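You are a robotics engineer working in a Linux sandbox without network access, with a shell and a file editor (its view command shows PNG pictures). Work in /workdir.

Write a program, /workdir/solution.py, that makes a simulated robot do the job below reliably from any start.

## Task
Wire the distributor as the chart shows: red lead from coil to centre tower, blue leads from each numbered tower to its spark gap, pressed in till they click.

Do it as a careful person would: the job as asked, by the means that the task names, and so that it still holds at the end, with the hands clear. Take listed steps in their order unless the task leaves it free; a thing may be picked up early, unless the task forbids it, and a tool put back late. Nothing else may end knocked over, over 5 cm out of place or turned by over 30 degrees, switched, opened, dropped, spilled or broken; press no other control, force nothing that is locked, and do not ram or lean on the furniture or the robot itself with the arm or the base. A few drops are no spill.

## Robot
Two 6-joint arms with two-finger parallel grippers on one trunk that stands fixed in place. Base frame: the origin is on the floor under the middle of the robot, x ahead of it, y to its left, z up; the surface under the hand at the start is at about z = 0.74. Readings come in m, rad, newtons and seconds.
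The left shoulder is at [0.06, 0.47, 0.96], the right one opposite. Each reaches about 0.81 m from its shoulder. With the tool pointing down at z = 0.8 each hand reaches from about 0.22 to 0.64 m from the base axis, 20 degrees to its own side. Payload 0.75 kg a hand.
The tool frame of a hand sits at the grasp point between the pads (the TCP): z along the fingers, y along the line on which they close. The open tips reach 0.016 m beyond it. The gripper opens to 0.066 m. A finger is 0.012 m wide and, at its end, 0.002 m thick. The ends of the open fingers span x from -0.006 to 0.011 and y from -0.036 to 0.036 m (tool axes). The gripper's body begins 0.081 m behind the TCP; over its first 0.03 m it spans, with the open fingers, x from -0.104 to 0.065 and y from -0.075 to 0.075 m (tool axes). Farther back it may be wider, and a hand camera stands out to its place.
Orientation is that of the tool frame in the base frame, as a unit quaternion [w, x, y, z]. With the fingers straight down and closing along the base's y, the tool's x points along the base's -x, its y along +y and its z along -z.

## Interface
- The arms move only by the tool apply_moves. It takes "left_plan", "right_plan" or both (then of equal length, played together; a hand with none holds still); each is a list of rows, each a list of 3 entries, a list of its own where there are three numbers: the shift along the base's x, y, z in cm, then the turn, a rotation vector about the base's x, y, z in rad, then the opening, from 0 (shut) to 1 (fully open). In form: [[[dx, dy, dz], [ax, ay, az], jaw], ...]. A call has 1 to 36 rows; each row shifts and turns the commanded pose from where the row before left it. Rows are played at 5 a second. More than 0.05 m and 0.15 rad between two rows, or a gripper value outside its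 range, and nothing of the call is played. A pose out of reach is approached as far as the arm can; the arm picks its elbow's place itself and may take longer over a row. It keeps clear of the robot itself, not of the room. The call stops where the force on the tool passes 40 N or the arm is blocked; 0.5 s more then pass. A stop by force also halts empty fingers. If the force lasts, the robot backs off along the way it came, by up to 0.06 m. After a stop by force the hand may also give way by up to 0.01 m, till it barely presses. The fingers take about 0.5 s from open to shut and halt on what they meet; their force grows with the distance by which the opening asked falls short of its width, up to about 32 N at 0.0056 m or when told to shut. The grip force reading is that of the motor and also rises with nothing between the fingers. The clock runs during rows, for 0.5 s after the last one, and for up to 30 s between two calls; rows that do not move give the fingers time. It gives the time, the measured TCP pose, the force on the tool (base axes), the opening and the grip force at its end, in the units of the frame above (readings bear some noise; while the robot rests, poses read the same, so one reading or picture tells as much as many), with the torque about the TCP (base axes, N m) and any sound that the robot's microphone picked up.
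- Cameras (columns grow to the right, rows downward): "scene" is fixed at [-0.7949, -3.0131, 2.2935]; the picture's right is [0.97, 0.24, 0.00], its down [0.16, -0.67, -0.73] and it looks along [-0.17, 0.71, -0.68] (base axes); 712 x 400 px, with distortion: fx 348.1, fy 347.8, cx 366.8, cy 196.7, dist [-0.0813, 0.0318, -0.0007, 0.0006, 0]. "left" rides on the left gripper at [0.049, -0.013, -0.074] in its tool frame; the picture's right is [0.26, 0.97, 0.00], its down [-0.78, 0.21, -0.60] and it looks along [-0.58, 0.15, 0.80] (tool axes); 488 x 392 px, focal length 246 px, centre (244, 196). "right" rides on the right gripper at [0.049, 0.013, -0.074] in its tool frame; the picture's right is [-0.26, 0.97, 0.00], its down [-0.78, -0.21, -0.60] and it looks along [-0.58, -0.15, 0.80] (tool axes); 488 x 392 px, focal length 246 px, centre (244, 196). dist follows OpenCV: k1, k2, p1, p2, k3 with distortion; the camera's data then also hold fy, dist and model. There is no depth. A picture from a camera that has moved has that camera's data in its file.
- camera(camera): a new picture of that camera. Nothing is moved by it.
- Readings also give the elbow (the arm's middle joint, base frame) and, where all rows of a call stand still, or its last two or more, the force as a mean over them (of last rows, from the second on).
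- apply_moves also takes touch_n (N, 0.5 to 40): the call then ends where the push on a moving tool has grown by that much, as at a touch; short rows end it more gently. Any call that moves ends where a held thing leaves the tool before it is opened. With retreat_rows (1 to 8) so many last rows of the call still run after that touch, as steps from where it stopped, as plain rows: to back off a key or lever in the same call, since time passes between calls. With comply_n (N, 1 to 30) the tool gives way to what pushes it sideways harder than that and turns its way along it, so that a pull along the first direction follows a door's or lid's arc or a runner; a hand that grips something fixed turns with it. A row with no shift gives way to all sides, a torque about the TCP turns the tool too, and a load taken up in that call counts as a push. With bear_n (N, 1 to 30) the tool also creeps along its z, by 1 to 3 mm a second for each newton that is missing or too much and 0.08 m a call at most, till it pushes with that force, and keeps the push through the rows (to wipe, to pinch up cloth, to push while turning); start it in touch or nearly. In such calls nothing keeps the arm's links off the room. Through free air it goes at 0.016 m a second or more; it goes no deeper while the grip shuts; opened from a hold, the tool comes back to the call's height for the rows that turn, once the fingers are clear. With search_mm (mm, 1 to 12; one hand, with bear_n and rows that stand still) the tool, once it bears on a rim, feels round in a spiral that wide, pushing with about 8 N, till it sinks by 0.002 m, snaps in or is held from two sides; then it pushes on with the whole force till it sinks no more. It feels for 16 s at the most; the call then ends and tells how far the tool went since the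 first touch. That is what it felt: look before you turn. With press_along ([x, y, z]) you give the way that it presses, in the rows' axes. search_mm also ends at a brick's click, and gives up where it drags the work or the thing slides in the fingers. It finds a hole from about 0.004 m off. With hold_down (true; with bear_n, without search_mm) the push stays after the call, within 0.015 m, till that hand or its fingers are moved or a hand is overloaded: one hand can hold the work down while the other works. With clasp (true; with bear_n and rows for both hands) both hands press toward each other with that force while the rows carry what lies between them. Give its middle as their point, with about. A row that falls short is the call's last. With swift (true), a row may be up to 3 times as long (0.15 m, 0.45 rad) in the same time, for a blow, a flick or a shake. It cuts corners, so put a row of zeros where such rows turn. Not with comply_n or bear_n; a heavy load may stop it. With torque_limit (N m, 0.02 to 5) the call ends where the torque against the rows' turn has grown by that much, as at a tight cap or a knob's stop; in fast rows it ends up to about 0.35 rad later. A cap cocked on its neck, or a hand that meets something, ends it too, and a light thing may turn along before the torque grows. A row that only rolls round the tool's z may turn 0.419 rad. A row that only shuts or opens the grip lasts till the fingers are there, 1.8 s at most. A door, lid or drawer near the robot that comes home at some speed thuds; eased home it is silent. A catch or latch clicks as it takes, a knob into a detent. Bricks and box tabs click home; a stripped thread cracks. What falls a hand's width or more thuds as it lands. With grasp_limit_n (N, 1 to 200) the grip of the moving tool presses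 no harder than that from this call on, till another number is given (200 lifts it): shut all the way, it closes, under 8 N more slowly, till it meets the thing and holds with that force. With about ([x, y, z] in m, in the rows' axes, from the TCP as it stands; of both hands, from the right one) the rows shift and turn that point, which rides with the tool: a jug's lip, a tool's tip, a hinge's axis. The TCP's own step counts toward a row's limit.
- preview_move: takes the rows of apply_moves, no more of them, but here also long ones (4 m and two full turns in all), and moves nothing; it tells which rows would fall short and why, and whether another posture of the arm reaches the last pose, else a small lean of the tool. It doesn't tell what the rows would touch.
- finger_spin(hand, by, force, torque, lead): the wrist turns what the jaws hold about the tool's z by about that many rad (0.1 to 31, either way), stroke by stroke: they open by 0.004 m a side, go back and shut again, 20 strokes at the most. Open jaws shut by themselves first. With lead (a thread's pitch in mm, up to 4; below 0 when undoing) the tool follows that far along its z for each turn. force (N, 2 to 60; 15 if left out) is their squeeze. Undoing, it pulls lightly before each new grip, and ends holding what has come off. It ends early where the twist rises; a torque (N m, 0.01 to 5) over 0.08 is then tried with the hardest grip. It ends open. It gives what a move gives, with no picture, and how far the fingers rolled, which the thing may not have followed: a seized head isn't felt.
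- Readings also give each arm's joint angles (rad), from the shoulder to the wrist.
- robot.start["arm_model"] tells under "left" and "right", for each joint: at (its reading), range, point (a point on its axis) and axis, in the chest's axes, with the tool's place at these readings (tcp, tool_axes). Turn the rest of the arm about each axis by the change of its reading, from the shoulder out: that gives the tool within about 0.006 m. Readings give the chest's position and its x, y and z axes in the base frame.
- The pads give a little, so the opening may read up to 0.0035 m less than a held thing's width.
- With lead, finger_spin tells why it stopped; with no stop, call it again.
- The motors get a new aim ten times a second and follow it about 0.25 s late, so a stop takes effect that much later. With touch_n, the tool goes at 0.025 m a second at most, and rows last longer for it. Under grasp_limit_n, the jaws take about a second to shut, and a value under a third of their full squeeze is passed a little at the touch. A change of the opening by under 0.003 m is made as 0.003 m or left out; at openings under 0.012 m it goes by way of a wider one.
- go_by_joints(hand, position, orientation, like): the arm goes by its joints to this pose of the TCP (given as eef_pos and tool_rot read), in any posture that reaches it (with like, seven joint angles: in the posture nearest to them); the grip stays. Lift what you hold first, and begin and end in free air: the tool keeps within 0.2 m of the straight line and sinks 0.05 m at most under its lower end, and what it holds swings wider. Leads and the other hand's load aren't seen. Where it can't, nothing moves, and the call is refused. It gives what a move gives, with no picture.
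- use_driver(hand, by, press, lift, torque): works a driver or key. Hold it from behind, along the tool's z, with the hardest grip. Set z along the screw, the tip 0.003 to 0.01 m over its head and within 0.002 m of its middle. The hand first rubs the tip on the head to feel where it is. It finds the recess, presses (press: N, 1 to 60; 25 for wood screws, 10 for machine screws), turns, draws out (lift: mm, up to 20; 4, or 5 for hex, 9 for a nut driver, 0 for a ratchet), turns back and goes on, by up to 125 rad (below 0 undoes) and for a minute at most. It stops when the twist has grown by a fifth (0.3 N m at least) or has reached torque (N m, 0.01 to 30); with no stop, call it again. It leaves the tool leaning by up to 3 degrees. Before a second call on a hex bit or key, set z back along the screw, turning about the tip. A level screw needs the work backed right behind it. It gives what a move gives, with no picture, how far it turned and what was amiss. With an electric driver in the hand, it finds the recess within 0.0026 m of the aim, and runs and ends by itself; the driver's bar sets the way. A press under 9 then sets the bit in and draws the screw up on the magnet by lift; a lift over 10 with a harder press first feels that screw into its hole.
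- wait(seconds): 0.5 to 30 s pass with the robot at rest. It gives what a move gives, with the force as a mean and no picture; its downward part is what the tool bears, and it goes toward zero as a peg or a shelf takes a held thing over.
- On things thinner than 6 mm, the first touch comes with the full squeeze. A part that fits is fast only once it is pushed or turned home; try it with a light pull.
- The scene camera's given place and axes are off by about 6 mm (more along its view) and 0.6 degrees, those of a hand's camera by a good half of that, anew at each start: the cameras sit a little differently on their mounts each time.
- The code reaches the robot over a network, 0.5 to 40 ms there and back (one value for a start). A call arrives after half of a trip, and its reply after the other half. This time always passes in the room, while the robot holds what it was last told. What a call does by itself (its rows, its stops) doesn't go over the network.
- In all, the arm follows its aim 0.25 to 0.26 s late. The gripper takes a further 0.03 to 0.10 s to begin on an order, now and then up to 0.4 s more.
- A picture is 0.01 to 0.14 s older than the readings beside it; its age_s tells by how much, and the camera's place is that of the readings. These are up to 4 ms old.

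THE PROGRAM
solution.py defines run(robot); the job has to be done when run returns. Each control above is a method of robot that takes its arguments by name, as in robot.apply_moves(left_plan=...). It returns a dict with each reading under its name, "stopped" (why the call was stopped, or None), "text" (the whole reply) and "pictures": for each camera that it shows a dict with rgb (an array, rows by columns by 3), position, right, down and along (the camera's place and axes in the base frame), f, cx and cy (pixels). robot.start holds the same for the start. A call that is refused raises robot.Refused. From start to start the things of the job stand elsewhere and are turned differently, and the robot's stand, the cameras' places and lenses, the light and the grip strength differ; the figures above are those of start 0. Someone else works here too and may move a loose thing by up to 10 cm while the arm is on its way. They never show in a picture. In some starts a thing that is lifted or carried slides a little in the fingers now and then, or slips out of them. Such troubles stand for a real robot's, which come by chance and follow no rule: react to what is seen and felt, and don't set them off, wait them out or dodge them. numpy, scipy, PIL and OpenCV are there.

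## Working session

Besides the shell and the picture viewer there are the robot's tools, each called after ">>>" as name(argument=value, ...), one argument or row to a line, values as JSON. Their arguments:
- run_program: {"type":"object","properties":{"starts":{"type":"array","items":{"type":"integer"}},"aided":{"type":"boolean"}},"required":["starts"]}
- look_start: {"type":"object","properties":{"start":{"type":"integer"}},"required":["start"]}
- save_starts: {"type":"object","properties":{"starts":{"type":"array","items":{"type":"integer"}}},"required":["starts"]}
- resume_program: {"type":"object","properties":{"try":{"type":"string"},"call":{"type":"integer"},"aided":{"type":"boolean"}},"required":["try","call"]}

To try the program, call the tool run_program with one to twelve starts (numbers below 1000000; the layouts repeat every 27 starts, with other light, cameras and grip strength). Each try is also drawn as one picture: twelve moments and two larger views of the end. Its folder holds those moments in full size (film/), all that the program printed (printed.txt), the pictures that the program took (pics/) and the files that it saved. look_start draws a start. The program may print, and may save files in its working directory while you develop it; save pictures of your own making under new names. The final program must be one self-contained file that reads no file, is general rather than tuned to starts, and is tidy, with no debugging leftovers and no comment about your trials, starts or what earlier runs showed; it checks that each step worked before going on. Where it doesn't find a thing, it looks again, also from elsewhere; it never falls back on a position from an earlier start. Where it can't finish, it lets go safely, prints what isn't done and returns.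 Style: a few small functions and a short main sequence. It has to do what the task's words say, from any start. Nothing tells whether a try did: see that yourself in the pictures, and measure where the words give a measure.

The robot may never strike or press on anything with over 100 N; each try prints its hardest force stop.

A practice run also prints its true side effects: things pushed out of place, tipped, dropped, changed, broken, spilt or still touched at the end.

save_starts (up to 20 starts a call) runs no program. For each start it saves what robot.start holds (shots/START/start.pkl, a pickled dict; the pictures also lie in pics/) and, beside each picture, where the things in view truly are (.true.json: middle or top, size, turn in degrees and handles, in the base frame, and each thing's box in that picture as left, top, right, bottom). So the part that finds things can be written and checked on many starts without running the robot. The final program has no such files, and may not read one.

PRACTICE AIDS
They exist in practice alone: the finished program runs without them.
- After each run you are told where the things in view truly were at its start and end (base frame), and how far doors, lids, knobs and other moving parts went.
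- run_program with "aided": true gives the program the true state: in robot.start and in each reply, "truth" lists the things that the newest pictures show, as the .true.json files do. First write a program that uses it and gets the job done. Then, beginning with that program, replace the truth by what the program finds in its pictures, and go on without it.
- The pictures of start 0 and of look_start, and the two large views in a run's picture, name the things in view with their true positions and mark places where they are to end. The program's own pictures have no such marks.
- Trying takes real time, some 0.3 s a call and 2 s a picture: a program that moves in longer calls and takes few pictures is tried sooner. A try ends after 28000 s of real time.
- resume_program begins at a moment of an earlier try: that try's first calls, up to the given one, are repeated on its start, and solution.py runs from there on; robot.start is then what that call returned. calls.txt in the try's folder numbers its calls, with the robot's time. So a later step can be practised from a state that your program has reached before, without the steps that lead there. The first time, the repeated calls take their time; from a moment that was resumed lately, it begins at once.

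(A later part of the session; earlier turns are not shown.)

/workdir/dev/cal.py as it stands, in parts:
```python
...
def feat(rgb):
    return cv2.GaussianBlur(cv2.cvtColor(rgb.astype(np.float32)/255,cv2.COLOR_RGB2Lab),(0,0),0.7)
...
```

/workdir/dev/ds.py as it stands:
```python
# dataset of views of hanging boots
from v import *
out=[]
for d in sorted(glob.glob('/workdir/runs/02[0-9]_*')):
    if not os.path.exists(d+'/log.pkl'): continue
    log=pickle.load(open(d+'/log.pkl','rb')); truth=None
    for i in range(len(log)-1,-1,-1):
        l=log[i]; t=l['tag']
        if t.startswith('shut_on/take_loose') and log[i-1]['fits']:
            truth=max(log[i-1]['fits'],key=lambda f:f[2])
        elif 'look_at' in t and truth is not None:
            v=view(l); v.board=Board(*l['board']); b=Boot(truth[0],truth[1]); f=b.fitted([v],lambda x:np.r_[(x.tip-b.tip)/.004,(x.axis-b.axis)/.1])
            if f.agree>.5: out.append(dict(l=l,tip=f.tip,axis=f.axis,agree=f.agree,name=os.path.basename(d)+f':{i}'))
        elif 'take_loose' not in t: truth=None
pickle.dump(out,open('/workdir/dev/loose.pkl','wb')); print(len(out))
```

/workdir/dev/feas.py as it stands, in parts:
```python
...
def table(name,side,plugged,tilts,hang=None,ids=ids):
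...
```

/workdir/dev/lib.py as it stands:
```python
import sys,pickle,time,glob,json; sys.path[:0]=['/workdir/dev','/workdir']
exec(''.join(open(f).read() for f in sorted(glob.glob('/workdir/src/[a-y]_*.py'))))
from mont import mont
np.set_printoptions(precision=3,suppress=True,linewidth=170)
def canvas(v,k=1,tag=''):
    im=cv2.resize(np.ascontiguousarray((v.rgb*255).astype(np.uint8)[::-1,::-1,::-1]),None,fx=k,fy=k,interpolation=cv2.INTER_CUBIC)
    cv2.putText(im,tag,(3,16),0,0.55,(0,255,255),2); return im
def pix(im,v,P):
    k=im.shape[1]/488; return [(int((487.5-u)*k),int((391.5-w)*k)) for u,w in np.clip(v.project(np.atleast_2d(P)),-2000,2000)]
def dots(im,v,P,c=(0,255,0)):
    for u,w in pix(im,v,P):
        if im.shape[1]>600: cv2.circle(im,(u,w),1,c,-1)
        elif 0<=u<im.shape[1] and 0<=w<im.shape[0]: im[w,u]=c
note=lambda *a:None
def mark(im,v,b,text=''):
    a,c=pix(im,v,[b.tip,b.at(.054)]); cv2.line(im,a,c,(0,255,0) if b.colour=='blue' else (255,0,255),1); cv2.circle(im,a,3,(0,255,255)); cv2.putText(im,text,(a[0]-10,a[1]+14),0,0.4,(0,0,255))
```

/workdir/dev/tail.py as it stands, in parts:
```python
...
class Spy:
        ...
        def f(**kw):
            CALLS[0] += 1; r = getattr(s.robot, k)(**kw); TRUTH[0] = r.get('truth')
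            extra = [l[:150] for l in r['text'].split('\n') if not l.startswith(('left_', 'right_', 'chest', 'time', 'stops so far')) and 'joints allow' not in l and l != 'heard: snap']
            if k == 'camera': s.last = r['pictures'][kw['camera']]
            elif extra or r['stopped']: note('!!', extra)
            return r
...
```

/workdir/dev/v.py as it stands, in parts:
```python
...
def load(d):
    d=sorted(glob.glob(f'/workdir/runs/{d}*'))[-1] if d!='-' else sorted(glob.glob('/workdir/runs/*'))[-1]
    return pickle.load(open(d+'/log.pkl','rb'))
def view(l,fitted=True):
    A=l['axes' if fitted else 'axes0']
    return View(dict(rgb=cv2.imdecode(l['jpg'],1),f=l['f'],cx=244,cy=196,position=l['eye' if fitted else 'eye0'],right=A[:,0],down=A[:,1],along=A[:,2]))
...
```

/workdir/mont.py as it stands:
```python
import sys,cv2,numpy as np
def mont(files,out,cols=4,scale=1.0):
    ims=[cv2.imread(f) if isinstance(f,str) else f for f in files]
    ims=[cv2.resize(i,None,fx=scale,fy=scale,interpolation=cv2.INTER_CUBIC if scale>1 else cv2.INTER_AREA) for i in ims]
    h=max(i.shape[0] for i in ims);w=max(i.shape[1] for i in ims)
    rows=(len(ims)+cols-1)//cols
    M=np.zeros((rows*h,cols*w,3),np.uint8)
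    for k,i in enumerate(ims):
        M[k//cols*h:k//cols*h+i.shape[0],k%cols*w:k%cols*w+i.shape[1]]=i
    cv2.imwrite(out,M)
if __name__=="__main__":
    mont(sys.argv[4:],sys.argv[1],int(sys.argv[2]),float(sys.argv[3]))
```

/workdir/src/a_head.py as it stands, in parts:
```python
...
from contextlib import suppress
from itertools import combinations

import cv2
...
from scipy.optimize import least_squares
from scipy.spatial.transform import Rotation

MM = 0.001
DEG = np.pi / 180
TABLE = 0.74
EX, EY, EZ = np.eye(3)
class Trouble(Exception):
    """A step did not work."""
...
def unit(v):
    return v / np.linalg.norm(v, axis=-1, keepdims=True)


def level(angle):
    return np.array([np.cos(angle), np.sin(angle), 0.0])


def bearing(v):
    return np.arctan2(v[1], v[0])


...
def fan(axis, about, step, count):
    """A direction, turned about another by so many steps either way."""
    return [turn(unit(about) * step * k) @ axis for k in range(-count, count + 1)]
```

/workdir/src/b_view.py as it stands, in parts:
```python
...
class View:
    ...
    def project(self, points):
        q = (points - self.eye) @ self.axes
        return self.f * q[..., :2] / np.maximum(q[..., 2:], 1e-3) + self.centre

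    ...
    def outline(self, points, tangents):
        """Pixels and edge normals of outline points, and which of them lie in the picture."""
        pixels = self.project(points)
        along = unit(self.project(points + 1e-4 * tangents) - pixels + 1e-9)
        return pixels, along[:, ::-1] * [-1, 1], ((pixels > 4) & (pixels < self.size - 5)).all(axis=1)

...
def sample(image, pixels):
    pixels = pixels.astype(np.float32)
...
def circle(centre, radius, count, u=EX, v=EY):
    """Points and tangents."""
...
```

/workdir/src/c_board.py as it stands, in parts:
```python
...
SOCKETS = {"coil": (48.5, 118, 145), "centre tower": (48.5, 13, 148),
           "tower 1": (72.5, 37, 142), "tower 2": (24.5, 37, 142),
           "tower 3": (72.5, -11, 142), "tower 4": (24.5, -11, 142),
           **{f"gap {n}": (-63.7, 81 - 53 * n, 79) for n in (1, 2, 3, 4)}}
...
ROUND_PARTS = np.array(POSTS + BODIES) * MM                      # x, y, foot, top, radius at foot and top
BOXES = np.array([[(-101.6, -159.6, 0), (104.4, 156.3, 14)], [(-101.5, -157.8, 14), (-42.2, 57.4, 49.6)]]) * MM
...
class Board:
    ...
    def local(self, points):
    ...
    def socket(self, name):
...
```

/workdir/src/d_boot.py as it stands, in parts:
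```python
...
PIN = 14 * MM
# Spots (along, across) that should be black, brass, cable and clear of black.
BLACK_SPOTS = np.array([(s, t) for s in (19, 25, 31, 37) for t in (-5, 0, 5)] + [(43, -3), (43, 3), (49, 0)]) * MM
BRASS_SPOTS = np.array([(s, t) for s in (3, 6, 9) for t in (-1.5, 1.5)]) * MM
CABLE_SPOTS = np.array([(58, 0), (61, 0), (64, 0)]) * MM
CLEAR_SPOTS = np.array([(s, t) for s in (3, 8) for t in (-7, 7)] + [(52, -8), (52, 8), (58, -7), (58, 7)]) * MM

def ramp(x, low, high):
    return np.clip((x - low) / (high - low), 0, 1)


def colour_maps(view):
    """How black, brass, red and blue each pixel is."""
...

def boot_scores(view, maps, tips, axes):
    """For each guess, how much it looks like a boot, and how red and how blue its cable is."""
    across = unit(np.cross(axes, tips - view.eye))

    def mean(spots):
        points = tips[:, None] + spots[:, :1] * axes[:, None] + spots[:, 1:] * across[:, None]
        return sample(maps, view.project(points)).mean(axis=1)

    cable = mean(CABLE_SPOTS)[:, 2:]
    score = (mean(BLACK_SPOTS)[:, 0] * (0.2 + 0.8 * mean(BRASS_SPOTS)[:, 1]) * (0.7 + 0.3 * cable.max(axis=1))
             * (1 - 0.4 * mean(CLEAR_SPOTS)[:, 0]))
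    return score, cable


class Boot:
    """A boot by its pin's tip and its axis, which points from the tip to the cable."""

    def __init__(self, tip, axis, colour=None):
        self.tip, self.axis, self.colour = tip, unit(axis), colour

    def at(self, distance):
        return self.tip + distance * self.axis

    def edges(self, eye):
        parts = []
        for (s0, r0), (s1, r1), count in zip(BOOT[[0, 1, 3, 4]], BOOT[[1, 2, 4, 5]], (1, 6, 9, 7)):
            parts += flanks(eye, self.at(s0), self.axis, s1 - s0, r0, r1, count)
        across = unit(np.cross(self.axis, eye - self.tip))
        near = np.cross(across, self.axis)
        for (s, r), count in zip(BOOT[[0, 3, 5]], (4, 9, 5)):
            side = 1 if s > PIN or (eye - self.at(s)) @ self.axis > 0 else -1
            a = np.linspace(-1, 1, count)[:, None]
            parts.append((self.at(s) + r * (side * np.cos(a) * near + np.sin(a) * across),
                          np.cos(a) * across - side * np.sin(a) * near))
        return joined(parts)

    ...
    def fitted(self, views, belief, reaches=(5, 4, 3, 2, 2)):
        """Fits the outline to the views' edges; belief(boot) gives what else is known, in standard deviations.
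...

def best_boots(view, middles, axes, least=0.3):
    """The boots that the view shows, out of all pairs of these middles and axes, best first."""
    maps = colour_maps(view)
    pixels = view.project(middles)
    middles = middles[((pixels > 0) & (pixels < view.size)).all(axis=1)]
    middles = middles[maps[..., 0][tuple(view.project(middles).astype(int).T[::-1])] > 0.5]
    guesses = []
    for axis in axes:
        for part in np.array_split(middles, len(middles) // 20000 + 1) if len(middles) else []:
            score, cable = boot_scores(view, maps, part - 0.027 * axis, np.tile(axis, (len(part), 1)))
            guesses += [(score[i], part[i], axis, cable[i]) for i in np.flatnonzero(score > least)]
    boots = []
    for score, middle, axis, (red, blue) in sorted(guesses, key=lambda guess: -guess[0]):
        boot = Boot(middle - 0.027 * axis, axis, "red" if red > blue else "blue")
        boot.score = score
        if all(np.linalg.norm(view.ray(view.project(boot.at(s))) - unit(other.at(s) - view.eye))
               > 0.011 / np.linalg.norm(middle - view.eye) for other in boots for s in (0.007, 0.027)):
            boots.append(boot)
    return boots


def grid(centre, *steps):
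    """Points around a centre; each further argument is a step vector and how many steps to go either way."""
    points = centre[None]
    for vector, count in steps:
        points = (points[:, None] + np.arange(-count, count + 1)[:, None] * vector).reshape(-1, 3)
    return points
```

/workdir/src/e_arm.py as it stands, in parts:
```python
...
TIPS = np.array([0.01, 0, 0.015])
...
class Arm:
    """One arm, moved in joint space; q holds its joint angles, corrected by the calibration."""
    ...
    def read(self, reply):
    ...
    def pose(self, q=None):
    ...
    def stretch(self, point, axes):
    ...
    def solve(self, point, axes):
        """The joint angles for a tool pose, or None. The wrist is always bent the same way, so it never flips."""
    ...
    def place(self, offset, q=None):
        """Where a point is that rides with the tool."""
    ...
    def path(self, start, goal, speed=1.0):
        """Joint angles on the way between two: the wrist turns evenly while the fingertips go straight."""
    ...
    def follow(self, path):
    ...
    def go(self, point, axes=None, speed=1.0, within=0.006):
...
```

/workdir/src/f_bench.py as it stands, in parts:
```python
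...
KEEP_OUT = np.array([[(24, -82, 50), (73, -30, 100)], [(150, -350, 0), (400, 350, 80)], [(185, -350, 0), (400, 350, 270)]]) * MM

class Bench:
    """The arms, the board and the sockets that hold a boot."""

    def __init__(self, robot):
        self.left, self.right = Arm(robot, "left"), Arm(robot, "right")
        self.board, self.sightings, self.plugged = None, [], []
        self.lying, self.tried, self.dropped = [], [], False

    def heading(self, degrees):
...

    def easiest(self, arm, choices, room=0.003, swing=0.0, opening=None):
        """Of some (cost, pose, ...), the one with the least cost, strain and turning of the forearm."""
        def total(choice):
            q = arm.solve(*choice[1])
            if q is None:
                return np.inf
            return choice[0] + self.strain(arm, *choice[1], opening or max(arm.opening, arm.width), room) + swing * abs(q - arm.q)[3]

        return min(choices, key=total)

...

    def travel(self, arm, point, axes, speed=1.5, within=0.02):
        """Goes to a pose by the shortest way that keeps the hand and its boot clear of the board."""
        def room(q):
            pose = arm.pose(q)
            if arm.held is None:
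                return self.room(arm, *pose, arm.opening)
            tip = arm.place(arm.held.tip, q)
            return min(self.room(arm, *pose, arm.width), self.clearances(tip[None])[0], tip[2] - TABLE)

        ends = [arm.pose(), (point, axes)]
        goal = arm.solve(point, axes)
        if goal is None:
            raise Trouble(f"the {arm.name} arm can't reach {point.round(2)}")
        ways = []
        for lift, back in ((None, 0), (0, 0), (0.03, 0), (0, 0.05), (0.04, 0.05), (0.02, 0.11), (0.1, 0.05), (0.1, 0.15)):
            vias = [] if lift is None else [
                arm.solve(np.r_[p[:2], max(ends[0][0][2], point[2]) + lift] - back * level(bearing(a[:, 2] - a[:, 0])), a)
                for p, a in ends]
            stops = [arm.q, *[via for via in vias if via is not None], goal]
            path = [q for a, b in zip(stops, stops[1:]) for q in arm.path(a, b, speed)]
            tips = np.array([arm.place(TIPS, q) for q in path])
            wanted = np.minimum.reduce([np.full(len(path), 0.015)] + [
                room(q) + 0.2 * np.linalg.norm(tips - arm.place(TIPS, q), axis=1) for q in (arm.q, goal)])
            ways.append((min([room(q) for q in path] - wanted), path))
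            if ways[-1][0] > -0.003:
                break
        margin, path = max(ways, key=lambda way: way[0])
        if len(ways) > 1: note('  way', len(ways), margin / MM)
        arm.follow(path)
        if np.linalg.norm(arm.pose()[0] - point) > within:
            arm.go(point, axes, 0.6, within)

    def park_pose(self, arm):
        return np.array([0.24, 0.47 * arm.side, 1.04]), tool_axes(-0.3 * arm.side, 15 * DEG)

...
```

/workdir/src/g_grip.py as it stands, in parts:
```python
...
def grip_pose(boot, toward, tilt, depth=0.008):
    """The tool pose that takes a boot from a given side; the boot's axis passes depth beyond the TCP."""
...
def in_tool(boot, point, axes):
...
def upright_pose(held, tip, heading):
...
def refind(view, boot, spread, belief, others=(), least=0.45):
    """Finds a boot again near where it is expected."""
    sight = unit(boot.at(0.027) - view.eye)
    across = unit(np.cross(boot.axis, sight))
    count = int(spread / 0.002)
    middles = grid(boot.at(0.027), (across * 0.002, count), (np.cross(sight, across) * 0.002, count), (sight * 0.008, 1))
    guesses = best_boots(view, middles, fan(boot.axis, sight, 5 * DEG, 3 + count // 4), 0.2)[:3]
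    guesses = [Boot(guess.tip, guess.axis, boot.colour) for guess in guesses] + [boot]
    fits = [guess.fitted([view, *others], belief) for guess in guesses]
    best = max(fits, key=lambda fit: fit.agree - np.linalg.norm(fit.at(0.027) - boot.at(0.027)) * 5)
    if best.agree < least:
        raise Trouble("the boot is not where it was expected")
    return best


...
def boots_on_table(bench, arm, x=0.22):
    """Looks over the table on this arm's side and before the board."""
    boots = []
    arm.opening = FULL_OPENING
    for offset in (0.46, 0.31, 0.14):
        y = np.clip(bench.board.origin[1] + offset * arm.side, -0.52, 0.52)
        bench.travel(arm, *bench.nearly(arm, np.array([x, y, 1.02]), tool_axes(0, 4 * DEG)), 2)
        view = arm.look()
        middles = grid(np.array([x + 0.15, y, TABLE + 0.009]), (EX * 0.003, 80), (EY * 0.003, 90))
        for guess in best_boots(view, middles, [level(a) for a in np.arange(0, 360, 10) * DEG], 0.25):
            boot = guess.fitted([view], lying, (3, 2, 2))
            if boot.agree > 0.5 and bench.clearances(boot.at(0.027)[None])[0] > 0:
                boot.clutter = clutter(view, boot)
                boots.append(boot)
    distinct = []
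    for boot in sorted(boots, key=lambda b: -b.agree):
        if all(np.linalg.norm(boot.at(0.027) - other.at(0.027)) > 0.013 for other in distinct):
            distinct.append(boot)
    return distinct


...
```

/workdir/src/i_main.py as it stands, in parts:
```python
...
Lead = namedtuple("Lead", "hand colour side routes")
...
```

```bash
cd /workdir && sed -i '1s/^import sys/import os,sys/' dev/lib.py && cd dev && python ds.py && cat > t_det.py <<'EOF'
from v import *
D=pickle.load(open('loose.pkl','rb'))
# (along, across) just inside and just outside the outline
RIM=np.array([[(s,k*(r-2.5)),(s,k*(r+3))] for k in (1,-1) for s,r in ((18,8),(25,8),(32,8),(38,8),(44,6.5),(50,5.2))]
  +[[(17,k*6),(10,k*7)] for k in (1,-1)]+[[(s,0),(s,k*6.5)] for k in (1,-1) for s in (4,8)]+[[(3,0),(-4,0)],[(49,0),(59,0)]])*MM
BESIDE=np.array([(s,t) for s in (59,64) for t in (-7.5,7.5)])*MM
def scores(view,maps,tips,axes,colour,P):
    across=unit(np.cross(axes,tips-view.eye))
    def at(im,spots): return sample(im,view.project(tips[:,None]+spots[:,:1]*axes[:,None]+spots[:,1:]*across[:,None]))
    black=at(maps,BLACK_SPOTS)[...,0].mean(1)
    cable=at(maps,CABLE_SPOTS)[...,colour].mean(1)
    brass=at(maps,BRASS_SPOTS)[...,1].mean(1)
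    rim=ramp(np.linalg.norm(at(view.lab,RIM[:,0])-at(view.lab,RIM[:,1]),axis=2),P['lo'],P['hi'])
    line=ramp(np.linalg.norm(at(view.lab,CABLE_SPOTS).mean(1)[:,None]-at(view.lab,BESIDE),axis=2),4,16).mean(1)
    clear=1-at(maps,CLEAR_SPOTS)[...,0].mean(1)
    return np.c_[black,cable,brass,rim[:,:12].mean(1),rim[:,12:].mean(1),line,clear]
def cands(d):
    v=view(d['l']); maps=colour_maps(v); b=Boot(d['tip'],d['axis'])
    c=sample(maps,v.project(np.array([b.at(.06),b.at(.063)]))[None])[0].mean(0); colour=2 if c[2]>c[3] else 3
    rng=np.random.default_rng(1); centre=b.at(.027)+rng.normal(0,.02,3); radius=.11
    ahead=level(bearing(centre-v.eye)); sight=unit(centre-v.eye); across=np.cross(EZ,ahead); count=int(radius/.003)
    m=grid(centre,(sight*.025,3),(across*.003,count),(np.cross(sight,across)*.003,count)); m=m[np.linalg.norm(m-centre,axis=1)<radius]
    m=m[sample(maps,v.project(m)[:,None])[:,0,0]>.5] if len(m)<32000 else m[np.concatenate([sample(maps,v.project(p)[None])[0,:,0] for p in np.array_split(m,4)])>.5]
    normal=unit(ahead+sight); T=[];A=[]
    for ax in fan(unit(np.cross(normal,across)),normal,8*DEG,22):
        t=m-.027*ax; ok=sample(maps,v.project(t+.060*ax)[None])[0,:,colour]>.15; T.append(t[ok]); A.append(np.tile(ax,(ok.sum(),1)))
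    T=np.vstack(T);A=np.vstack(A)
    F=np.vstack([scores(v,maps,t,a,colour,dict(lo=2,hi=10)) for t,a in zip(np.array_split(T,8),np.array_split(A,8))])
    err=np.maximum(*[np.linalg.norm(v.project(T+s*A)-v.project(b.at(s)),axis=1) for s in (.005,.05)])*np.linalg.norm(b.tip-v.eye)/v.f
    return F,err
if __name__=='__main__':
    t=time.time(); R=[cands(d) for d in D]; print(time.time()-t,len(D),np.mean([len(r[0]) for r in R]))
    pickle.dump(R,open('/tmp/feat.pkl','wb'))
EOF
python t_det.py && cat > t_det2.py <<'EOF'
import pickle,numpy as np
R=pickle.load(open('/tmp/feat.pkl','rb')); D=pickle.load(open('loose.pkl','rb'))
R2=[(F[(F[:,0]>.5)&(F[:,3]>.3)],e[(F[:,0]>.5)&(F[:,3]>.3)]) for F,e in R]
def ev(f,show=False):
    m=[]
    for (F,e),d in zip(R2,D):
        s=f(F.T); t=s[e<.007].max(initial=0); o=s[e>.015].max(initial=0); m.append((t,o))
        if show and t<o*1.05: print(d['name'],round(t,2),round(o,2),F[e<.007][s[e<.007].argmax()].round(2) if t else '',F[e>.015][s[e>.015].argmax()].round(2))
    m=np.array(m); print('top1',(m[:,0]>m[:,1]).sum(),'of',len(m),'ratio pct',np.percentile(m[:,0]/m[:,1],[5,15,50]).round(2),'true',np.percentile(m[:,0],[0,10,50]).round(2))
ev(lambda F:F[0]*(.2+.8*F[2])*(.7+.3*F[1])*(.6+.4*F[6]))
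ev(lambda F:F[0]*F[1]*F[3]*F[4]*F[5])
ev(lambda F:F[0]*F[1]*F[3]*F[4]*F[5]*(.5+.5*F[2]))
ev(lambda F:F[0]**2*(.3+.7*F[1])*F[3]*F[4]*(.5+.5*F[5])*(.5+.5*F[2]),True)
EOF
python t_det2.py
```

```text
51
15.6513671875 51 42564.21568627451
top1 17 of 51 ratio pct [0.22 0.24 0.55] true [0.15 0.18 0.29]
top1 33 of 51 ratio pct [0.54 0.67 1.1 ] true [0.38 0.45 0.89]
top1 35 of 51 ratio pct [0.54 0.67 1.21] true [0.19 0.23 0.52]
022_start15:50 0.44 0.44 [0.99 0.95 0.08 0.85 1.   1.   0.77] [1.   1.   0.   1.   0.88 1.   0.97]
022_start4:132 0.23 0.35 [1.   0.95 0.   1.   0.47 1.   0.9 ] [0.96 1.   0.   0.98 0.78 1.   1.  ]
022_start4:126 0.28 0.36 [1.   0.82 0.   1.   0.64 1.   0.79] [0.95 1.   0.   1.   0.8  1.   1.  ]
022_start4:120 0.25 0.42 [1.   1.   0.   1.   0.51 1.   0.89] [1.   1.   0.   1.   0.84 1.   0.99]
022_start4:114 0.26 0.42 [1.   1.   0.   1.   0.51 1.   0.93] [1.   1.   0.   1.   0.84 1.   1.  ]
022_start5:136 0.17 0.34 [0.8  1.   0.   0.87 0.61 1.   0.71] [1.   1.   0.   1.   0.67 1.   1.  ]
022_start5:135 0.34 0.35 [0.93 1.   0.   1.   0.78 1.   0.72] [1.   1.   0.   0.98 0.79 0.79 0.5 ]
022_start5:133 0.46 0.51 [1.   1.   0.03 0.99 0.9  1.   0.65] [0.91 0.99 0.73 0.71 1.   1.   0.61]
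022_start5:130 0.16 0.35 [0.8  1.   0.   0.87 0.56 1.   0.75] [0.99 1.   0.   1.   0.71 1.   1.  ]
022_start5:129 0.35 0.42 [0.93 1.   0.   1.   0.8  1.   0.72] [1.   0.99 0.63 0.61 0.88 0.91 0.64]
022_start5:127 0.48 0.5 [1.   1.   0.13 0.89 0.95 1.   0.73] [0.91 0.98 0.68 0.72 1.   1.   0.63]
022_start5:124 0.17 0.39 [0.8  1.   0.   0.85 0.62 1.   0.78] [0.97 1.   0.   1.   0.82 1.   1.  ]
022_start5:121 0.49 0.53 [1.   1.   0.02 0.98 0.98 1.   0.81] [0.87 0.95 0.83 0.79 1.   1.   0.62]
022_start5:117 0.19 0.51 [0.93 1.   0.   0.81 0.53 1.   0.6 ] [0.94 0.99 0.84 0.69 0.92 1.   0.38]
022_start5:111 0.18 0.52 [0.93 1.   0.   0.81 0.5  1.   0.6 ] [1.   1.   0.17 0.94 0.95 1.   0.9 ]
022_start5:76 0.46 0.45 [1.   1.   0.72 0.54 1.   1.   0.9 ] [1.   1.   0.   0.93 0.97 1.   0.36]
top1 37 of 51 ratio pct [0.44 0.71 1.19] true [0.16 0.23 0.52]
```

```bash
cd /workdir/dev && python - <<'EOF'
s=open('t_det.py').read()
s=s.replace("    T=np.vstack(T);A=np.vstack(A)\n","""    T=np.vstack(T);A=np.vstack(A)
    B=Board(*d['l']['board']); run=d['name'].split(':')[0]; p=f'/workdir/runs/{run}/states.pkl'
    st=pickle.load(open(p,'rb')) if os.path.exists(p) else {}; ks=[k for k in st if k<=d['l']['call']]
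    pl=st[max(ks)]['plugged'] if ks else list(SOCKETS)
    S=unit(np.array([B.socket(n)+z*EZ for n in pl for z in (.002,.008,.014,.02,.026)])-v.eye); ray=T+.027*A-v.eye
    keep=(np.linalg.norm(np.cross(unit(ray)[:,None],S),axis=2)*np.linalg.norm(np.array([B.socket(n) for n in pl for z in range(5)])-v.eye,axis=1)).min(1)>.007
    T=T[keep];A=A[keep]
""")
open('t_det.py','w').write(s)
EOF
python t_det.py && python t_det2.py
```

```text
17.49514627456665 51 38290.098039215685
top1 17 of 51 ratio pct [0.22 0.24 0.59] true [0.15 0.18 0.29]
top1 38 of 51 ratio pct [0.62 0.87 1.27] true [0.38 0.45 0.89]
top1 41 of 51 ratio pct [0.62 0.96 1.42] true [0.19 0.23 0.52]
022_start4:132 0.23 0.26 [1.   0.95 0.   1.   0.47 1.   0.9 ] [0.98 1.   0.   0.95 0.58 1.   0.62]
022_start4:126 0.28 0.27 [1.   0.82 0.   1.   0.64 1.   0.79] [0.95 0.97 0.   0.97 0.62 1.   0.54]
022_start4:120 0.25 0.26 [1.   1.   0.   1.   0.51 1.   0.89] [0.96 0.89 0.   0.96 0.63 1.   0.56]
022_start4:114 0.26 0.27 [1.   1.   0.   1.   0.51 1.   0.93] [0.94 0.98 0.   0.97 0.64 1.   0.56]
022_start5:136 0.17 0.29 [0.8  1.   0.   0.87 0.61 1.   0.71] [0.9  1.   0.   1.   0.73 1.   0.83]
022_start5:135 0.34 0.35 [0.93 1.   0.   1.   0.78 1.   0.72] [1.   0.9  0.79 0.61 0.74 0.85 0.64]
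022_start5:130 0.16 0.29 [0.8  1.   0.   0.87 0.56 1.   0.75] [0.89 1.   0.   1.   0.72 1.   0.77]
022_start5:129 0.35 0.42 [0.93 1.   0.   1.   0.8  1.   0.72] [1.   0.99 0.63 0.61 0.88 0.91 0.64]
022_start5:124 0.17 0.3 [0.8  1.   0.   0.85 0.62 1.   0.78] [0.88 1.   0.   1.   0.77 0.98 0.75]
022_start5:117 0.19 0.49 [0.93 1.   0.   0.81 0.53 1.   0.6 ] [1.   1.   0.13 0.93 0.94 0.96 0.91]
022_start5:111 0.18 0.52 [0.93 1.   0.   0.81 0.5  1.   0.6 ] [1.   1.   0.17 0.94 0.95 1.   0.9 ]
022_start5:76 0.46 0.45 [1.   1.   0.72 0.54 1.   1.   0.9 ] [1.   1.   0.   0.93 0.97 1.   0.36]
top1 41 of 51 ratio pct [0.56 0.96 1.55] true [0.16 0.23 0.52]
```

```bash
cd /workdir && python - <<'EOF'
s=open('src/d_boot.py').read()
a=s.index('# Spots (along, across)'); b=s.index('def ramp')
s=s[:a]+'''# Spots (along, across) that should be black, brass and cable, and pairs of spots on either side of the outline.
BLACK_SPOTS = np.array([(s, t) for s in (19, 25, 31, 37) for t in (-5, 0, 5)] + [(43, -3), (43, 3), (49, 0)]) * MM
BRASS_SPOTS = np.array([(s, t) for s in (3, 6, 9) for t in (-1.5, 1.5)]) * MM
CABLE_SPOTS = np.array([(58, 0), (61, 0), (64, 0)]) * MM
FLANK_PAIRS = np.array([[(s, k * (r - 2.5)), (s, k * (r + 3))] for k in (1, -1)
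                        for s, r in ((18, 8), (25, 8), (32, 8), (38, 8), (44, 6.5), (50, 5.2))]) * MM
END_PAIRS = np.array([[(s, 0), (s, t)] for s in (4, 8, 62) for t in (-7, 7)]
                     + [[(17, 6), (10, 7)], [(17, -6), (10, -7)], [(3, 0), (-4, 0)], [(49, 0), (59, 0)]]) * MM


'''+s[b:]
a=s.index('def boot_scores'); b=s.index('class Boot')
s=s[:a]+'''def boot_scores(view, maps, tips, axis):
    """For each guess, how much it looks like a boot, and how red and how blue its cable is."""
    across = unit(np.cross(axis, tips - view.eye))

    def at(image, spots):
        return sample(image, view.project(tips[:, None] + spots[:, :1] * axis + spots[:, 1:] * across[:, None]))

    flanks, ends = (ramp(np.linalg.norm(at(view.lab, pairs[:, 0]) - at(view.lab, pairs[:, 1]), axis=2), 2, 10).mean(axis=1)
                    for pairs in (FLANK_PAIRS, END_PAIRS))
    black, brass, cable = (at(maps, spots).mean(axis=1) for spots in (BLACK_SPOTS, BRASS_SPOTS, CABLE_SPOTS))
    return flanks * ends * black[:, 0] ** 2 * (0.5 + 0.5 * brass[:, 1]) * (0.3 + 0.7 * cable[:, 2:].max(axis=1)), cable[:, 2:]


'''+s[b:]
a=s.index('def best_boots'); b=s.index('def grid')
s=s[:a]+'''def best_boots(view, middles, axes, least, most):
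    """The boots that the view shows, out of all pairs of these middles and axes, best first."""
    maps, guesses = colour_maps(view), []

    def colours(points):
        pixels = view.project(points)
        inside = ((pixels > 0) & (pixels < view.size)).all(axis=1)
        return maps[tuple((pixels * inside[:, None]).astype(int).T[::-1])] * inside[:, None]

    middles = middles[colours(middles)[:, 0] > 0.5]
    for axis in axes:
        tips = middles[colours(middles + 0.033 * axis)[:, 2:].max(axis=1) > 0.15][:30000] - 0.027 * axis
        if len(tips):
            score, cable = boot_scores(view, maps, tips, axis)
            guesses += [(score[i], tips[i], axis, cable[i]) for i in np.flatnonzero(score > least)]
    boots = []
    for score, tip, axis, (red, blue) in sorted(guesses, key=lambda guess: -guess[0])[:3000]:
        boot = Boot(tip, axis, "red" if red > blue else "blue")
        boot.score = score
        if len(boots) < most and not any(boot.overlaps(other, view.eye) for other in boots):
            boots.append(boot)
    return boots


'''+s[b:]
s=s.replace('''    def edges(self, eye):
        parts = []
        for (s0, r0)''','''    def overlaps(self, other, eye):
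        """Whether the two look like one boot from there."""
        mine, theirs = (unit(np.array([boot.at(s) for s in (0.022, 0.032, 0.042)]) - eye) for boot in (self, other))
        return np.linalg.norm(mine[:, None] - theirs, axis=2).min() * np.linalg.norm(self.tip - eye) < 0.008

    def edges(self, eye):
        parts = []
        for (s0, r0)''')
open('src/d_boot.py','w').write(s)
s=open('src/g_grip.py').read()
s=s.replace("3 + count // 4), 0.2)[:3]","3 + count // 4), 0.08, 3)").replace("np.arange(0, 360, 10) * DEG], 0.25):","np.arange(0, 360, 10) * DEG], 0.2, 10):")
open('src/g_grip.py','w').write(s)
EOF
cd dev && cat > t_tab.py <<'EOF'
from v import *
import re
old={}; exec(''.join(open(f).read() for f in sorted(glob.glob('/workdir/src_old5/[a-d]_*.py'))),old)
n=0; tn=0
for d in sorted(glob.glob('/workdir/runs/022_*')):
    log=pickle.load(open(d+'/log.pkl','rb')); row=[]
    for i,l in enumerate(log):
        if not l['tag'].startswith('boots_on_table'): continue
        v=view(l); y=v.eye[1]; m=grid(np.array([.37,y,TABLE+.009]),(EX*.003,80),(EY*.003,90)); ax=[level(a) for a in np.arange(0,360,10)*DEG]
        t=time.time(); G=best_boots(v,m,ax,.15,10); tn+=time.time()-t; n+=1
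        F=[(g.score,g.fitted([v],lying,(3,2,2)).agree) for g in G]
        o=sum(f[2]>.6 for f in l['fits'])
        row.append(f"{o}>{sum(a>.6 for s,a in F)}+{sum(a<=.6 for s,a in F)}:{min([s for s,a in F if a>.6],default=0):.1f}")
    print(d[-7:],' '.join(row))
print(tn/n)
EOF
python t_tab.py
```

```text
start11 3>3+0:0.7 4>4+1:0.6 4>4+6:0.7 2>2+1:0.7 2>2+0:0.7 2>2+7:0.7 6>5+1:0.3 5>5+0:0.3 4>4+1:0.4 4>2+2:0.3 3>2+1:0.3 2>1+2:0.5 2>1+1:0.8 2>2+0:0.3 2>1+2:0.5
start15 3>3+1:0.5 4>4+0:0.3 4>3+4:0.4 2>2+2:0.4 2>2+0:0.5 2>2+3:0.3
start17 0>1+0:0.4 5>4+0:0.6 4>3+3:0.5 0>0+0:0.0 2>2+0:0.6 1>1+2:0.6 7>6+0:0.5 6>6+0:0.4 5>4+0:0.5
_start4 4>2+1:0.6 4>3+1:0.5 4>2+0:0.5 1>1+0:0.4 2>2+0:0.4 2>0+0:0.0 5>3+0:0.3 5>5+0:0.3 2>2+1:0.5 2>2+0:0.4 4>4+0:0.4 0>0+2:0.0 2>2+0:0.4 2>2+0:0.2 0>0+2:0.0
_start5 4>4+1:0.2 4>3+1:0.6 4>4+1:0.6 2>2+1:0.5 2>2+0:0.7 2>2+0:0.7 4>4+2:0.7 6>5+1:0.6 5>4+2:0.3 3>2+1:0.8 4>4+0:0.7 3>2+2:0.3 2>2+0:0.8 2>2+0:0.7 1>1+3:0.7
_start7 1>1+1:0.5 4>2+2:0.6 3>3+2:0.2
0.09229241098676409
```

```bash
cd /workdir/dev && cat > t_tab2.py <<'EOF'
from v import *
ims=[]
for d,ids in (('022_start4',(9,11,38,60)),('022_start7',(10,)),('022_start5',(62,))):
    log=load(d)
    for i in ids:
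        l=log[i]; v=view(l); m=grid(np.array([.37,v.eye[1],TABLE+.009]),(EX*.003,80),(EY*.003,90)); im=canvas(v,1,f'{d}:{i}')
        for g in best_boots(v,m,[level(a) for a in np.arange(0,360,10)*DEG],.15,10):
            f=g.fitted([v],lying,(3,2,2)); mark(im,v,f,f'{g.score*10:.0f}/{f.agree*10:.0f}')
        ims.append(im)
mont(ims,'/workdir/pics/a.png',3,1)
EOF
python t_tab2.py
```

```text
(no output)
```

View /workdir/pics/a.png

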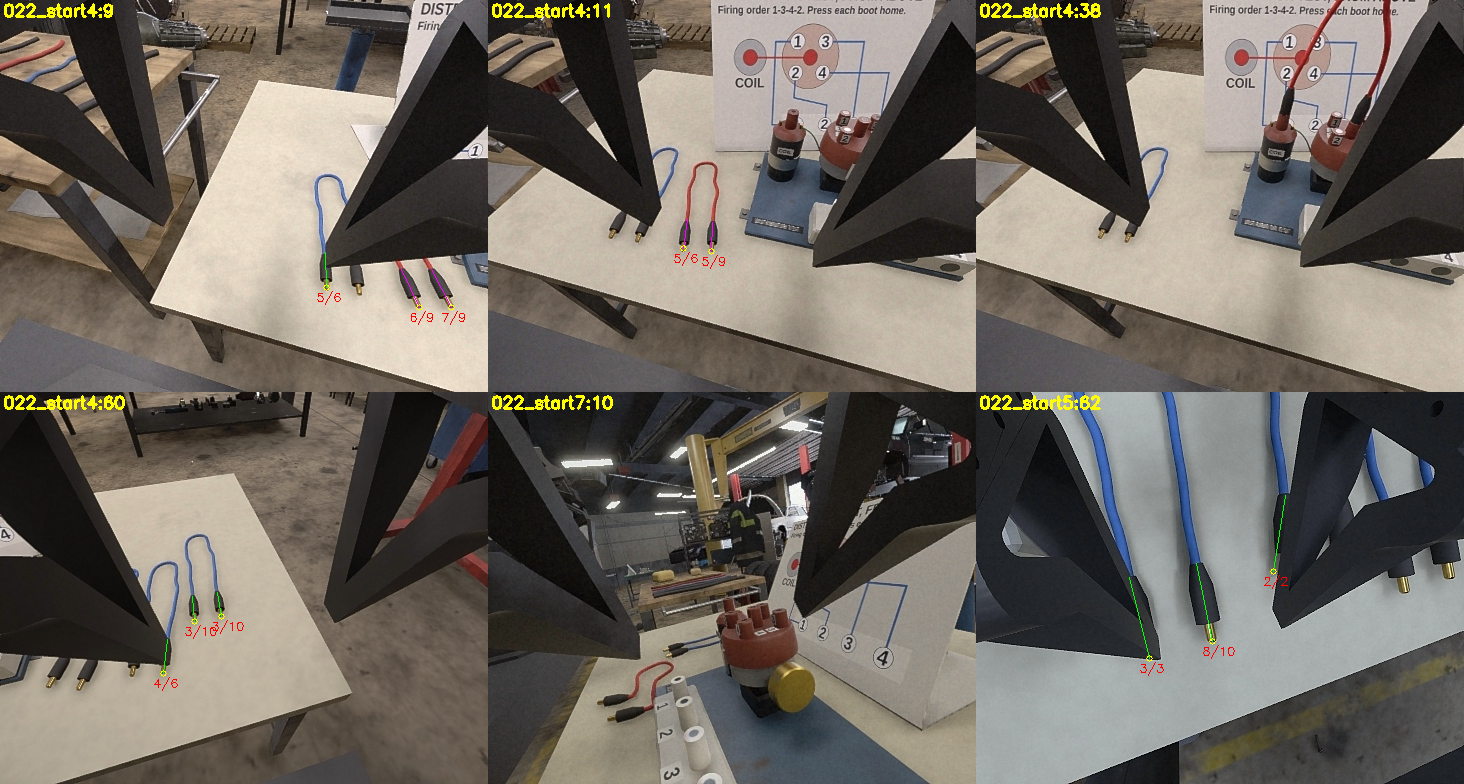

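```bash
cd /workdir/dev && cat > t_arc.py <<'EOF'
from v import *
W=[("coil","centre tower")]+[(f"gap {n}",f"tower {n}") for n in (1,2,3,4)]
ims=[]
for d,ids in (('022_start4',(49,75,99,102)),('022_start5',(133,)),('022_start11',(156,))):
    log=load(d); st=pickle.load(open(f'/workdir/runs/{d}/states.pkl','rb'))
    for i in ids:
        while 'look_at' not in log[i]['tag']: i+=1
        l=log[i]; v=view(l); B=Board(*l['board']); pl=st[max(k for k in st if k<=l['call'])]['plugged']; im=canvas(v,1,f'{d}:{i}')
        for a,b in W:
            if a in pl and b in pl:
                a,b=B.socket(a),B.socket(b); t=np.linspace(0,1,40)[:,None]
                for p in pix(im,v,a+(b-a)*t*t*(3-2*t)+EZ*(.04+.8*t*(1-t))): cv2.circle(im,p,2,(0,255,255),-1)
        ims.append(im)
mont(ims,'/workdir/pics/a.png',3,1)
EOF
python t_arc.py
```

```text
(no output)
```

View /workdir/pics/a.png

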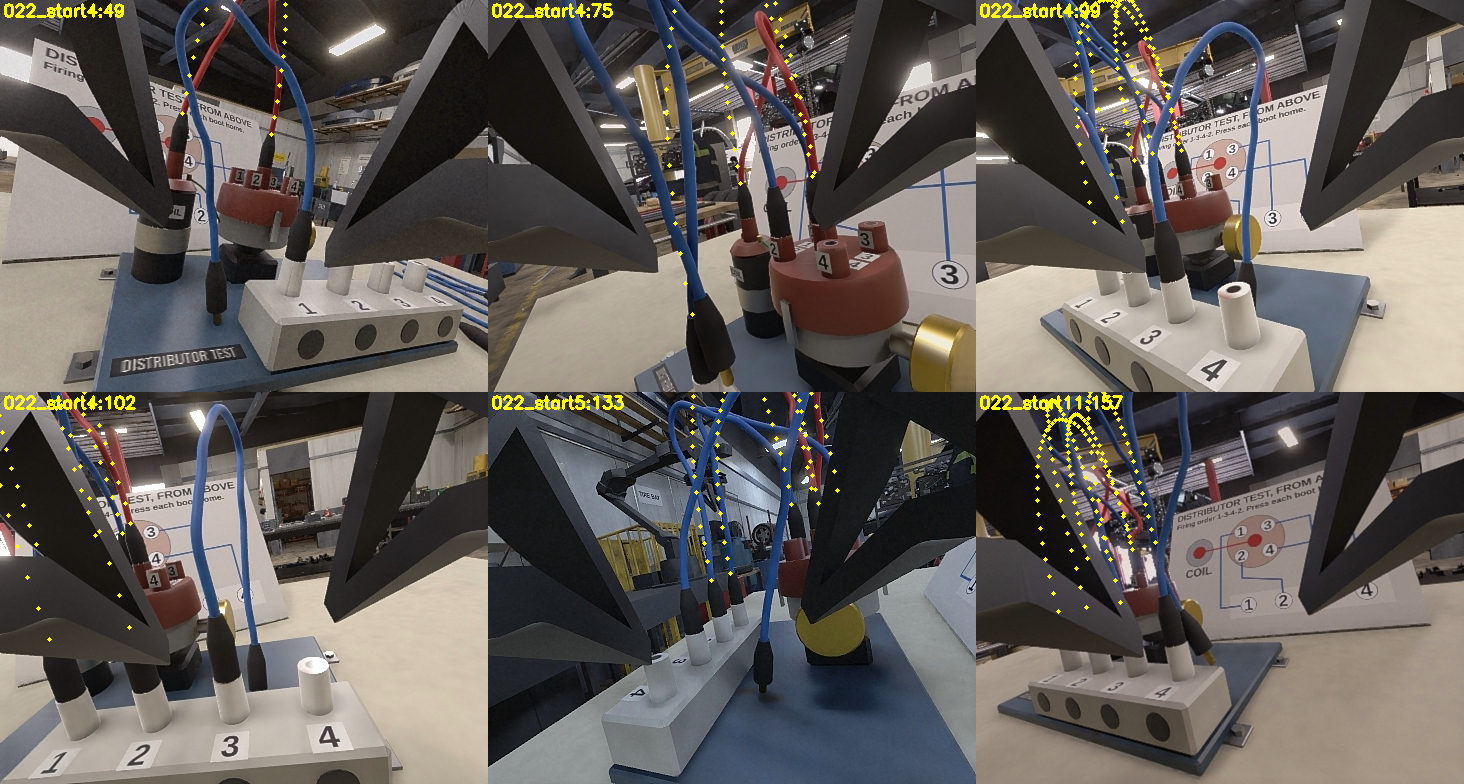

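```bash
cd /workdir && python - <<'EOF'
s=open('src/a_head.py').read()
s=s.replace("from itertools import combinations\n","from functools import lru_cache\nfrom itertools import combinations\n").replace("\n\n\n\ndef fan","\n\n\ndef fan")
open('src/a_head.py','w').write(s.rstrip()+'\n\n')
s=open('src/f_bench.py').read()
a=s.index('class Bench:'); b=s.index('    def easiest')
s=s[:a]+'''Lead = namedtuple("Lead", "hand colour sockets side")    # side: where the free boot best hangs, 1 for left of the hand
LEADS = [Lead("left", "red", ("coil", "centre tower"), -1), Lead("left", "blue", ("gap 1", "tower 1"), 1),
         *[Lead("right", "blue", (f"gap {n}", f"tower {n}"), -1) for n in (2, 3, 4)]]


@lru_cache
def obstacles(plugged):
    """The board's round parts with the boots in these sockets, points on their cables and how stiff each point is."""
    boots = [(*SOCKETS[name][:2], 0, SOCKETS[name][2] + height, radius, radius)
             for name in plugged for height, radius in ((27, 8), (42, 5))]
    rise = np.linspace(0, 200, 13)[:, None]
    legs = [SOCKETS[a] + np.subtract(SOCKETS[b], SOCKETS[a]) * (1 - np.sqrt(1 - rise / 200)) / 2 + (40 + rise) * EZ
            for lead in LEADS for a, b in (lead.sockets, lead.sockets[::-1]) if a in plugged]
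    return (np.vstack([ROUND_PARTS, np.reshape(boots, (-1, 6)) * MM]), np.reshape(legs, (-1, 3)) * MM,
            np.tile(1 - 0.65 * ramp(rise[:, 0], 40, 110), len(legs)))


class Bench:
    """The arms, the board and the sockets that hold a boot."""

    def __init__(self, robot):
        self.left, self.right = Arm(robot, "left"), Arm(robot, "right")
        self.board, self.sightings, self.plugged = None, [], ()
        self.lying, self.tried, self.dropped = [], [], False

    def heading(self, degrees):
        return self.board.yaw + degrees * DEG

    def clearances(self, centres, radii=0.0):
        """How far each ball is from the board, the boots in it and the chart."""
        p, parts = self.board.local(centres)[:, None], obstacles(self.plugged)[0]
        to_parts = np.maximum(np.hypot(p[..., 0] - parts[:, 0], p[..., 1] - parts[:, 1]) - (parts[:, 4] + parts[:, 5]) / 2, 0)
        to_parts = np.hypot(to_parts, np.maximum(p[..., 2] - parts[:, 3], 0))
        boxes = np.vstack([BOXES, KEEP_OUT])
        to_boxes = np.linalg.norm(np.maximum(np.maximum(boxes[:, 0] - p, p - boxes[:, 1]), 0), axis=2)
        return np.minimum(to_parts.min(axis=1), to_boxes.min(axis=1)) - radii

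    def room(self, centres, radii):
        """How far some balls are from the board and the table."""
        return min(self.clearances(centres, radii).min(), (centres[:, 2] - radii).min() - TABLE + 0.008)

    def snag(self, centres, radii):
        """How badly some balls run into the cables that are in, from 0 to 1."""
        _, points, stiffness = obstacles(self.plugged)
        gaps = (cdist(points, self.board.local(centres)) - radii).min(axis=1)
        return (stiffness * ramp(gaps, 0.015, -0.015)).max(initial=0)

    def strain(self, arm, point, axes, opening, room=0.003):
        """How awkward a tool pose is: 0 when it is easy, above 10 when it is out of the question."""
        q = arm.solve(point, axes)
        if q is None:
            return 100.0
        balls = arm.balls(point, axes, opening)
        return float(4 * ramp(arm.stretch(point, axes), 0.58, 0.602) + 3 * ramp(q[4], 0.35, 0.14) + 3 * ramp(abs(q[3]), 2.4, 2.75)
                     + 8 * max(0.0, 1 - self.room(*balls) / room) ** 2 + 8 * self.snag(*balls))

'''+s[b:]
a=s.index('    def travel'); b=s.index('    def park_pose')
s=s[:a]+'''    def travel(self, arm, point, axes, speed=1.5, within=0.02):
        """Goes to a pose by the shortest way that keeps the hand and its boot clear of the board and the cables."""
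        def room(q):
            centres, radii = arm.balls(*arm.pose(q), arm.opening if arm.held is None else arm.width)
            if arm.held is not None:
                centres, radii = np.vstack([centres, arm.place(arm.held.tip, q)]), np.append(radii, 0)
            return min(self.room(centres, radii), 0.015) - 0.03 * self.snag(centres, radii)

        ends = [arm.pose(), (point, axes)]
        goal = arm.solve(point, axes)
        if goal is None:
            raise Trouble(f"the {arm.name} arm can't reach {point.round(2)}")
        ways = []
        for lift, back in ((None, 0), (0, 0), (0.03, 0), (0, 0.05), (0.04, 0.05), (0.02, 0.11), (0.1, 0.05), (0.02, 0.18), (0.1, 0.15)):
            vias = [] if lift is None else [
                arm.solve(np.r_[p[:2], max(ends[0][0][2], point[2]) + lift] - back * level(bearing(a[:, 2] - a[:, 0])), a)
                for p, a in ends]
            stops = [arm.q, *[via for via in vias if via is not None], goal]
            path = [q for a, b in zip(stops, stops[1:]) for q in arm.path(a, b, speed)]
            tips = np.array([arm.place(TIPS, q) for q in path])
            wanted = np.minimum.reduce([np.full(len(path), 0.015)] + [
                room(q) + 0.2 * np.linalg.norm(tips - arm.place(TIPS, q), axis=1) for q in (arm.q, goal)])
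            ways.append((min([room(q) for q in path] - wanted) - 0.0003 * len(ways), path))
            if ways[-1][0] > -0.004:
                break
        margin, path = max(ways, key=lambda way: way[0])
        if len(ways) > 1: note('  way', len(ways), margin / MM)
        arm.follow(path)
        if np.linalg.norm(arm.pose()[0] - point) > within:
            arm.go(point, axes, 0.6, within)

'''+s[b:]
open('src/f_bench.py','w').write(s)
s=open('src/a_head.py').read()
s=s.replace("from scipy.spatial.transform","from scipy.spatial.distance import cdist\nfrom scipy.spatial.transform")
open('src/a_head.py','w').write(s)
EOF
cat > dev/plan0.py <<'EOF'
Entry = namedtuple("Entry", "cost socket heading way")


def way_back(point, entry, distance):
    """A point on the way out from a socket: first off the boot, then along the entry's way."""
    return point - 0.02 * level(entry.heading) - distance * level(entry.way) + (0.007 + 0.2 * distance) * EZ


def entries(bench, arm, held, name, headings):
    """For each heading from which the hand reaches a socket, how awkward that is and the best way to come and go."""
    for heading in headings:
        point, axes = upright_pose(held, bench.board.socket(name) - PIN * EZ, heading)
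        cost = max(bench.strain(arm, point + z * EZ, axes, 0.022) for z in (0, 0.03))
        ways = [Entry(cost, name, heading, heading + veer) for veer in (0, 0.4, -0.4, 0.8, -0.8)]
        if cost < 20:
            ways = [entry._replace(cost=cost + 0.5 * abs(entry.way - heading) + 0.25 * sum(
                min(bench.strain(arm, way_back(point, entry, distance), axes, 0.024), 30) for distance in (0.025, 0.05, 0.08, 0.11)))
                for entry in ways]
        yield min(ways)
EOF
cat > dev/t_plan.py <<'EOF'
from lib import *
exec(open('plan0.py').read())
class R:
    start={f'{n}_{k}':v for n in('left','right') for k,v in (('width',.066),('joint angles',[0,0,0,1,0,1,0]),('contact_force',[0,0,0]))}
up=Boot(np.zeros(3),EZ)
def held(t): return in_tool(up,*grip_pose(up,EX,t*DEG,.008))
if __name__=='__main__':
  base=('coil','centre tower'); L1=base+('gap 1','tower 1'); L2=L1+('gap 2','tower 2')
  for tag,arm,name,pl in (('C','left','centre tower',('coil',)),('T1','left','tower 1',base+('gap 1',)),('T1first','left','tower 1',base),('T2','right','tower 2',L1+('gap 2',)),('T2first','right','tower 2',L1),
     ('T3','right','tower 3',L2+('gap 3',)),('T4 after 3','right','tower 4',L2+('gap 3','tower 3','gap 4')),('T4 before 3','right','tower 4',L2+('gap 4',)),('T3 after 4','right','tower 3',L2+('gap 3','gap 4','tower 4'))):
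    row=[]
    for x,y in ((.38,-.07),(.38,.14),(.43,.03),(.48,-.07),(.48,.05),(.48,.14)):
        b=Bench(R); b.board=Board(x,y,0); b.plugged=pl; a=getattr(b,arm)
        e,t=min((min(entries(b,a,held(t),name,np.arange(-30,126,5)*-a.side*DEG)),t) for t in (38,30,22))
        row.append(f'{e.cost:4.1f} h{e.heading/DEG:4.0f} w{e.way/DEG:4.0f} t{t}')
    print(f'{tag:12}',' | '.join(row))
EOF
cd dev && time python t_plan.py; python - <<'EOF'
import pickle
L=pickle.load(open('/workdir/dev/layouts.pkl','rb')); print(type(L), (L[0] if isinstance(L,(list,dict)) else L).keys() if hasattr(L[0],'keys') else str(L[0])[:300])
EOF
```

```text
<class 'dict'> (array([0.44442311, 0.04110276, 0.74424182]), {'name': 'wiring chart', 'centre': [0.699, 0.027, 0.873], 'size': [0.42, 0.193, 0.265], 'yaw': -79.0, 'tilt': 0, 'foot_top_z': [0.74, 1.005], 'box': [596, 80, 650, 133]}, [{'name': 'lead boot', 'centre': [0.333, 0.396, 0.748], 'size': [0.016, 0.016, 0.05Traceback (most recent call last):
  File "/workdir/dev/t_plan.py", line 14, in <module>
    e,t=min((min(entries(b,a,held(t),name,np.arange(-30,126,5)*-a.side*DEG)),t) for t in (38,30,22))
        ~~~^^^^^^^^^^^^^^^^^^^^^^^^^^^^^^^^^^^^^^^^^^^^^^^^^^^^^^^^^^^^^^^^^^^^^^^^^^^^^^^^^^^^^^^^^
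  File "/workdir/dev/t_plan.py", line 14, in <genexpr>
    e,t=min((min(entries(b,a,held(t),name,np.arange(-30,126,5)*-a.side*DEG)),t) for t in (38,30,22))
             ~~~^^^^^^^^^^^^^^^^^^^^^^^^^^^^^^^^^^^^^^^^^^^^^^^^^^^^^^^^^^^^
  File "<string>", line 13, in entries
  File "<string>", line 13, in <genexpr>
  File "<string>", line 692, in strain
  File "<string>", line 677, in room
  File "<string>", line 668, in clearances
  File "<string>", line 650, in obstacles
AttributeError: 'Lead' object has no attribute 'sockets'

real	0m0.562s
user	0m0.556s
sys	0m0.084s
```

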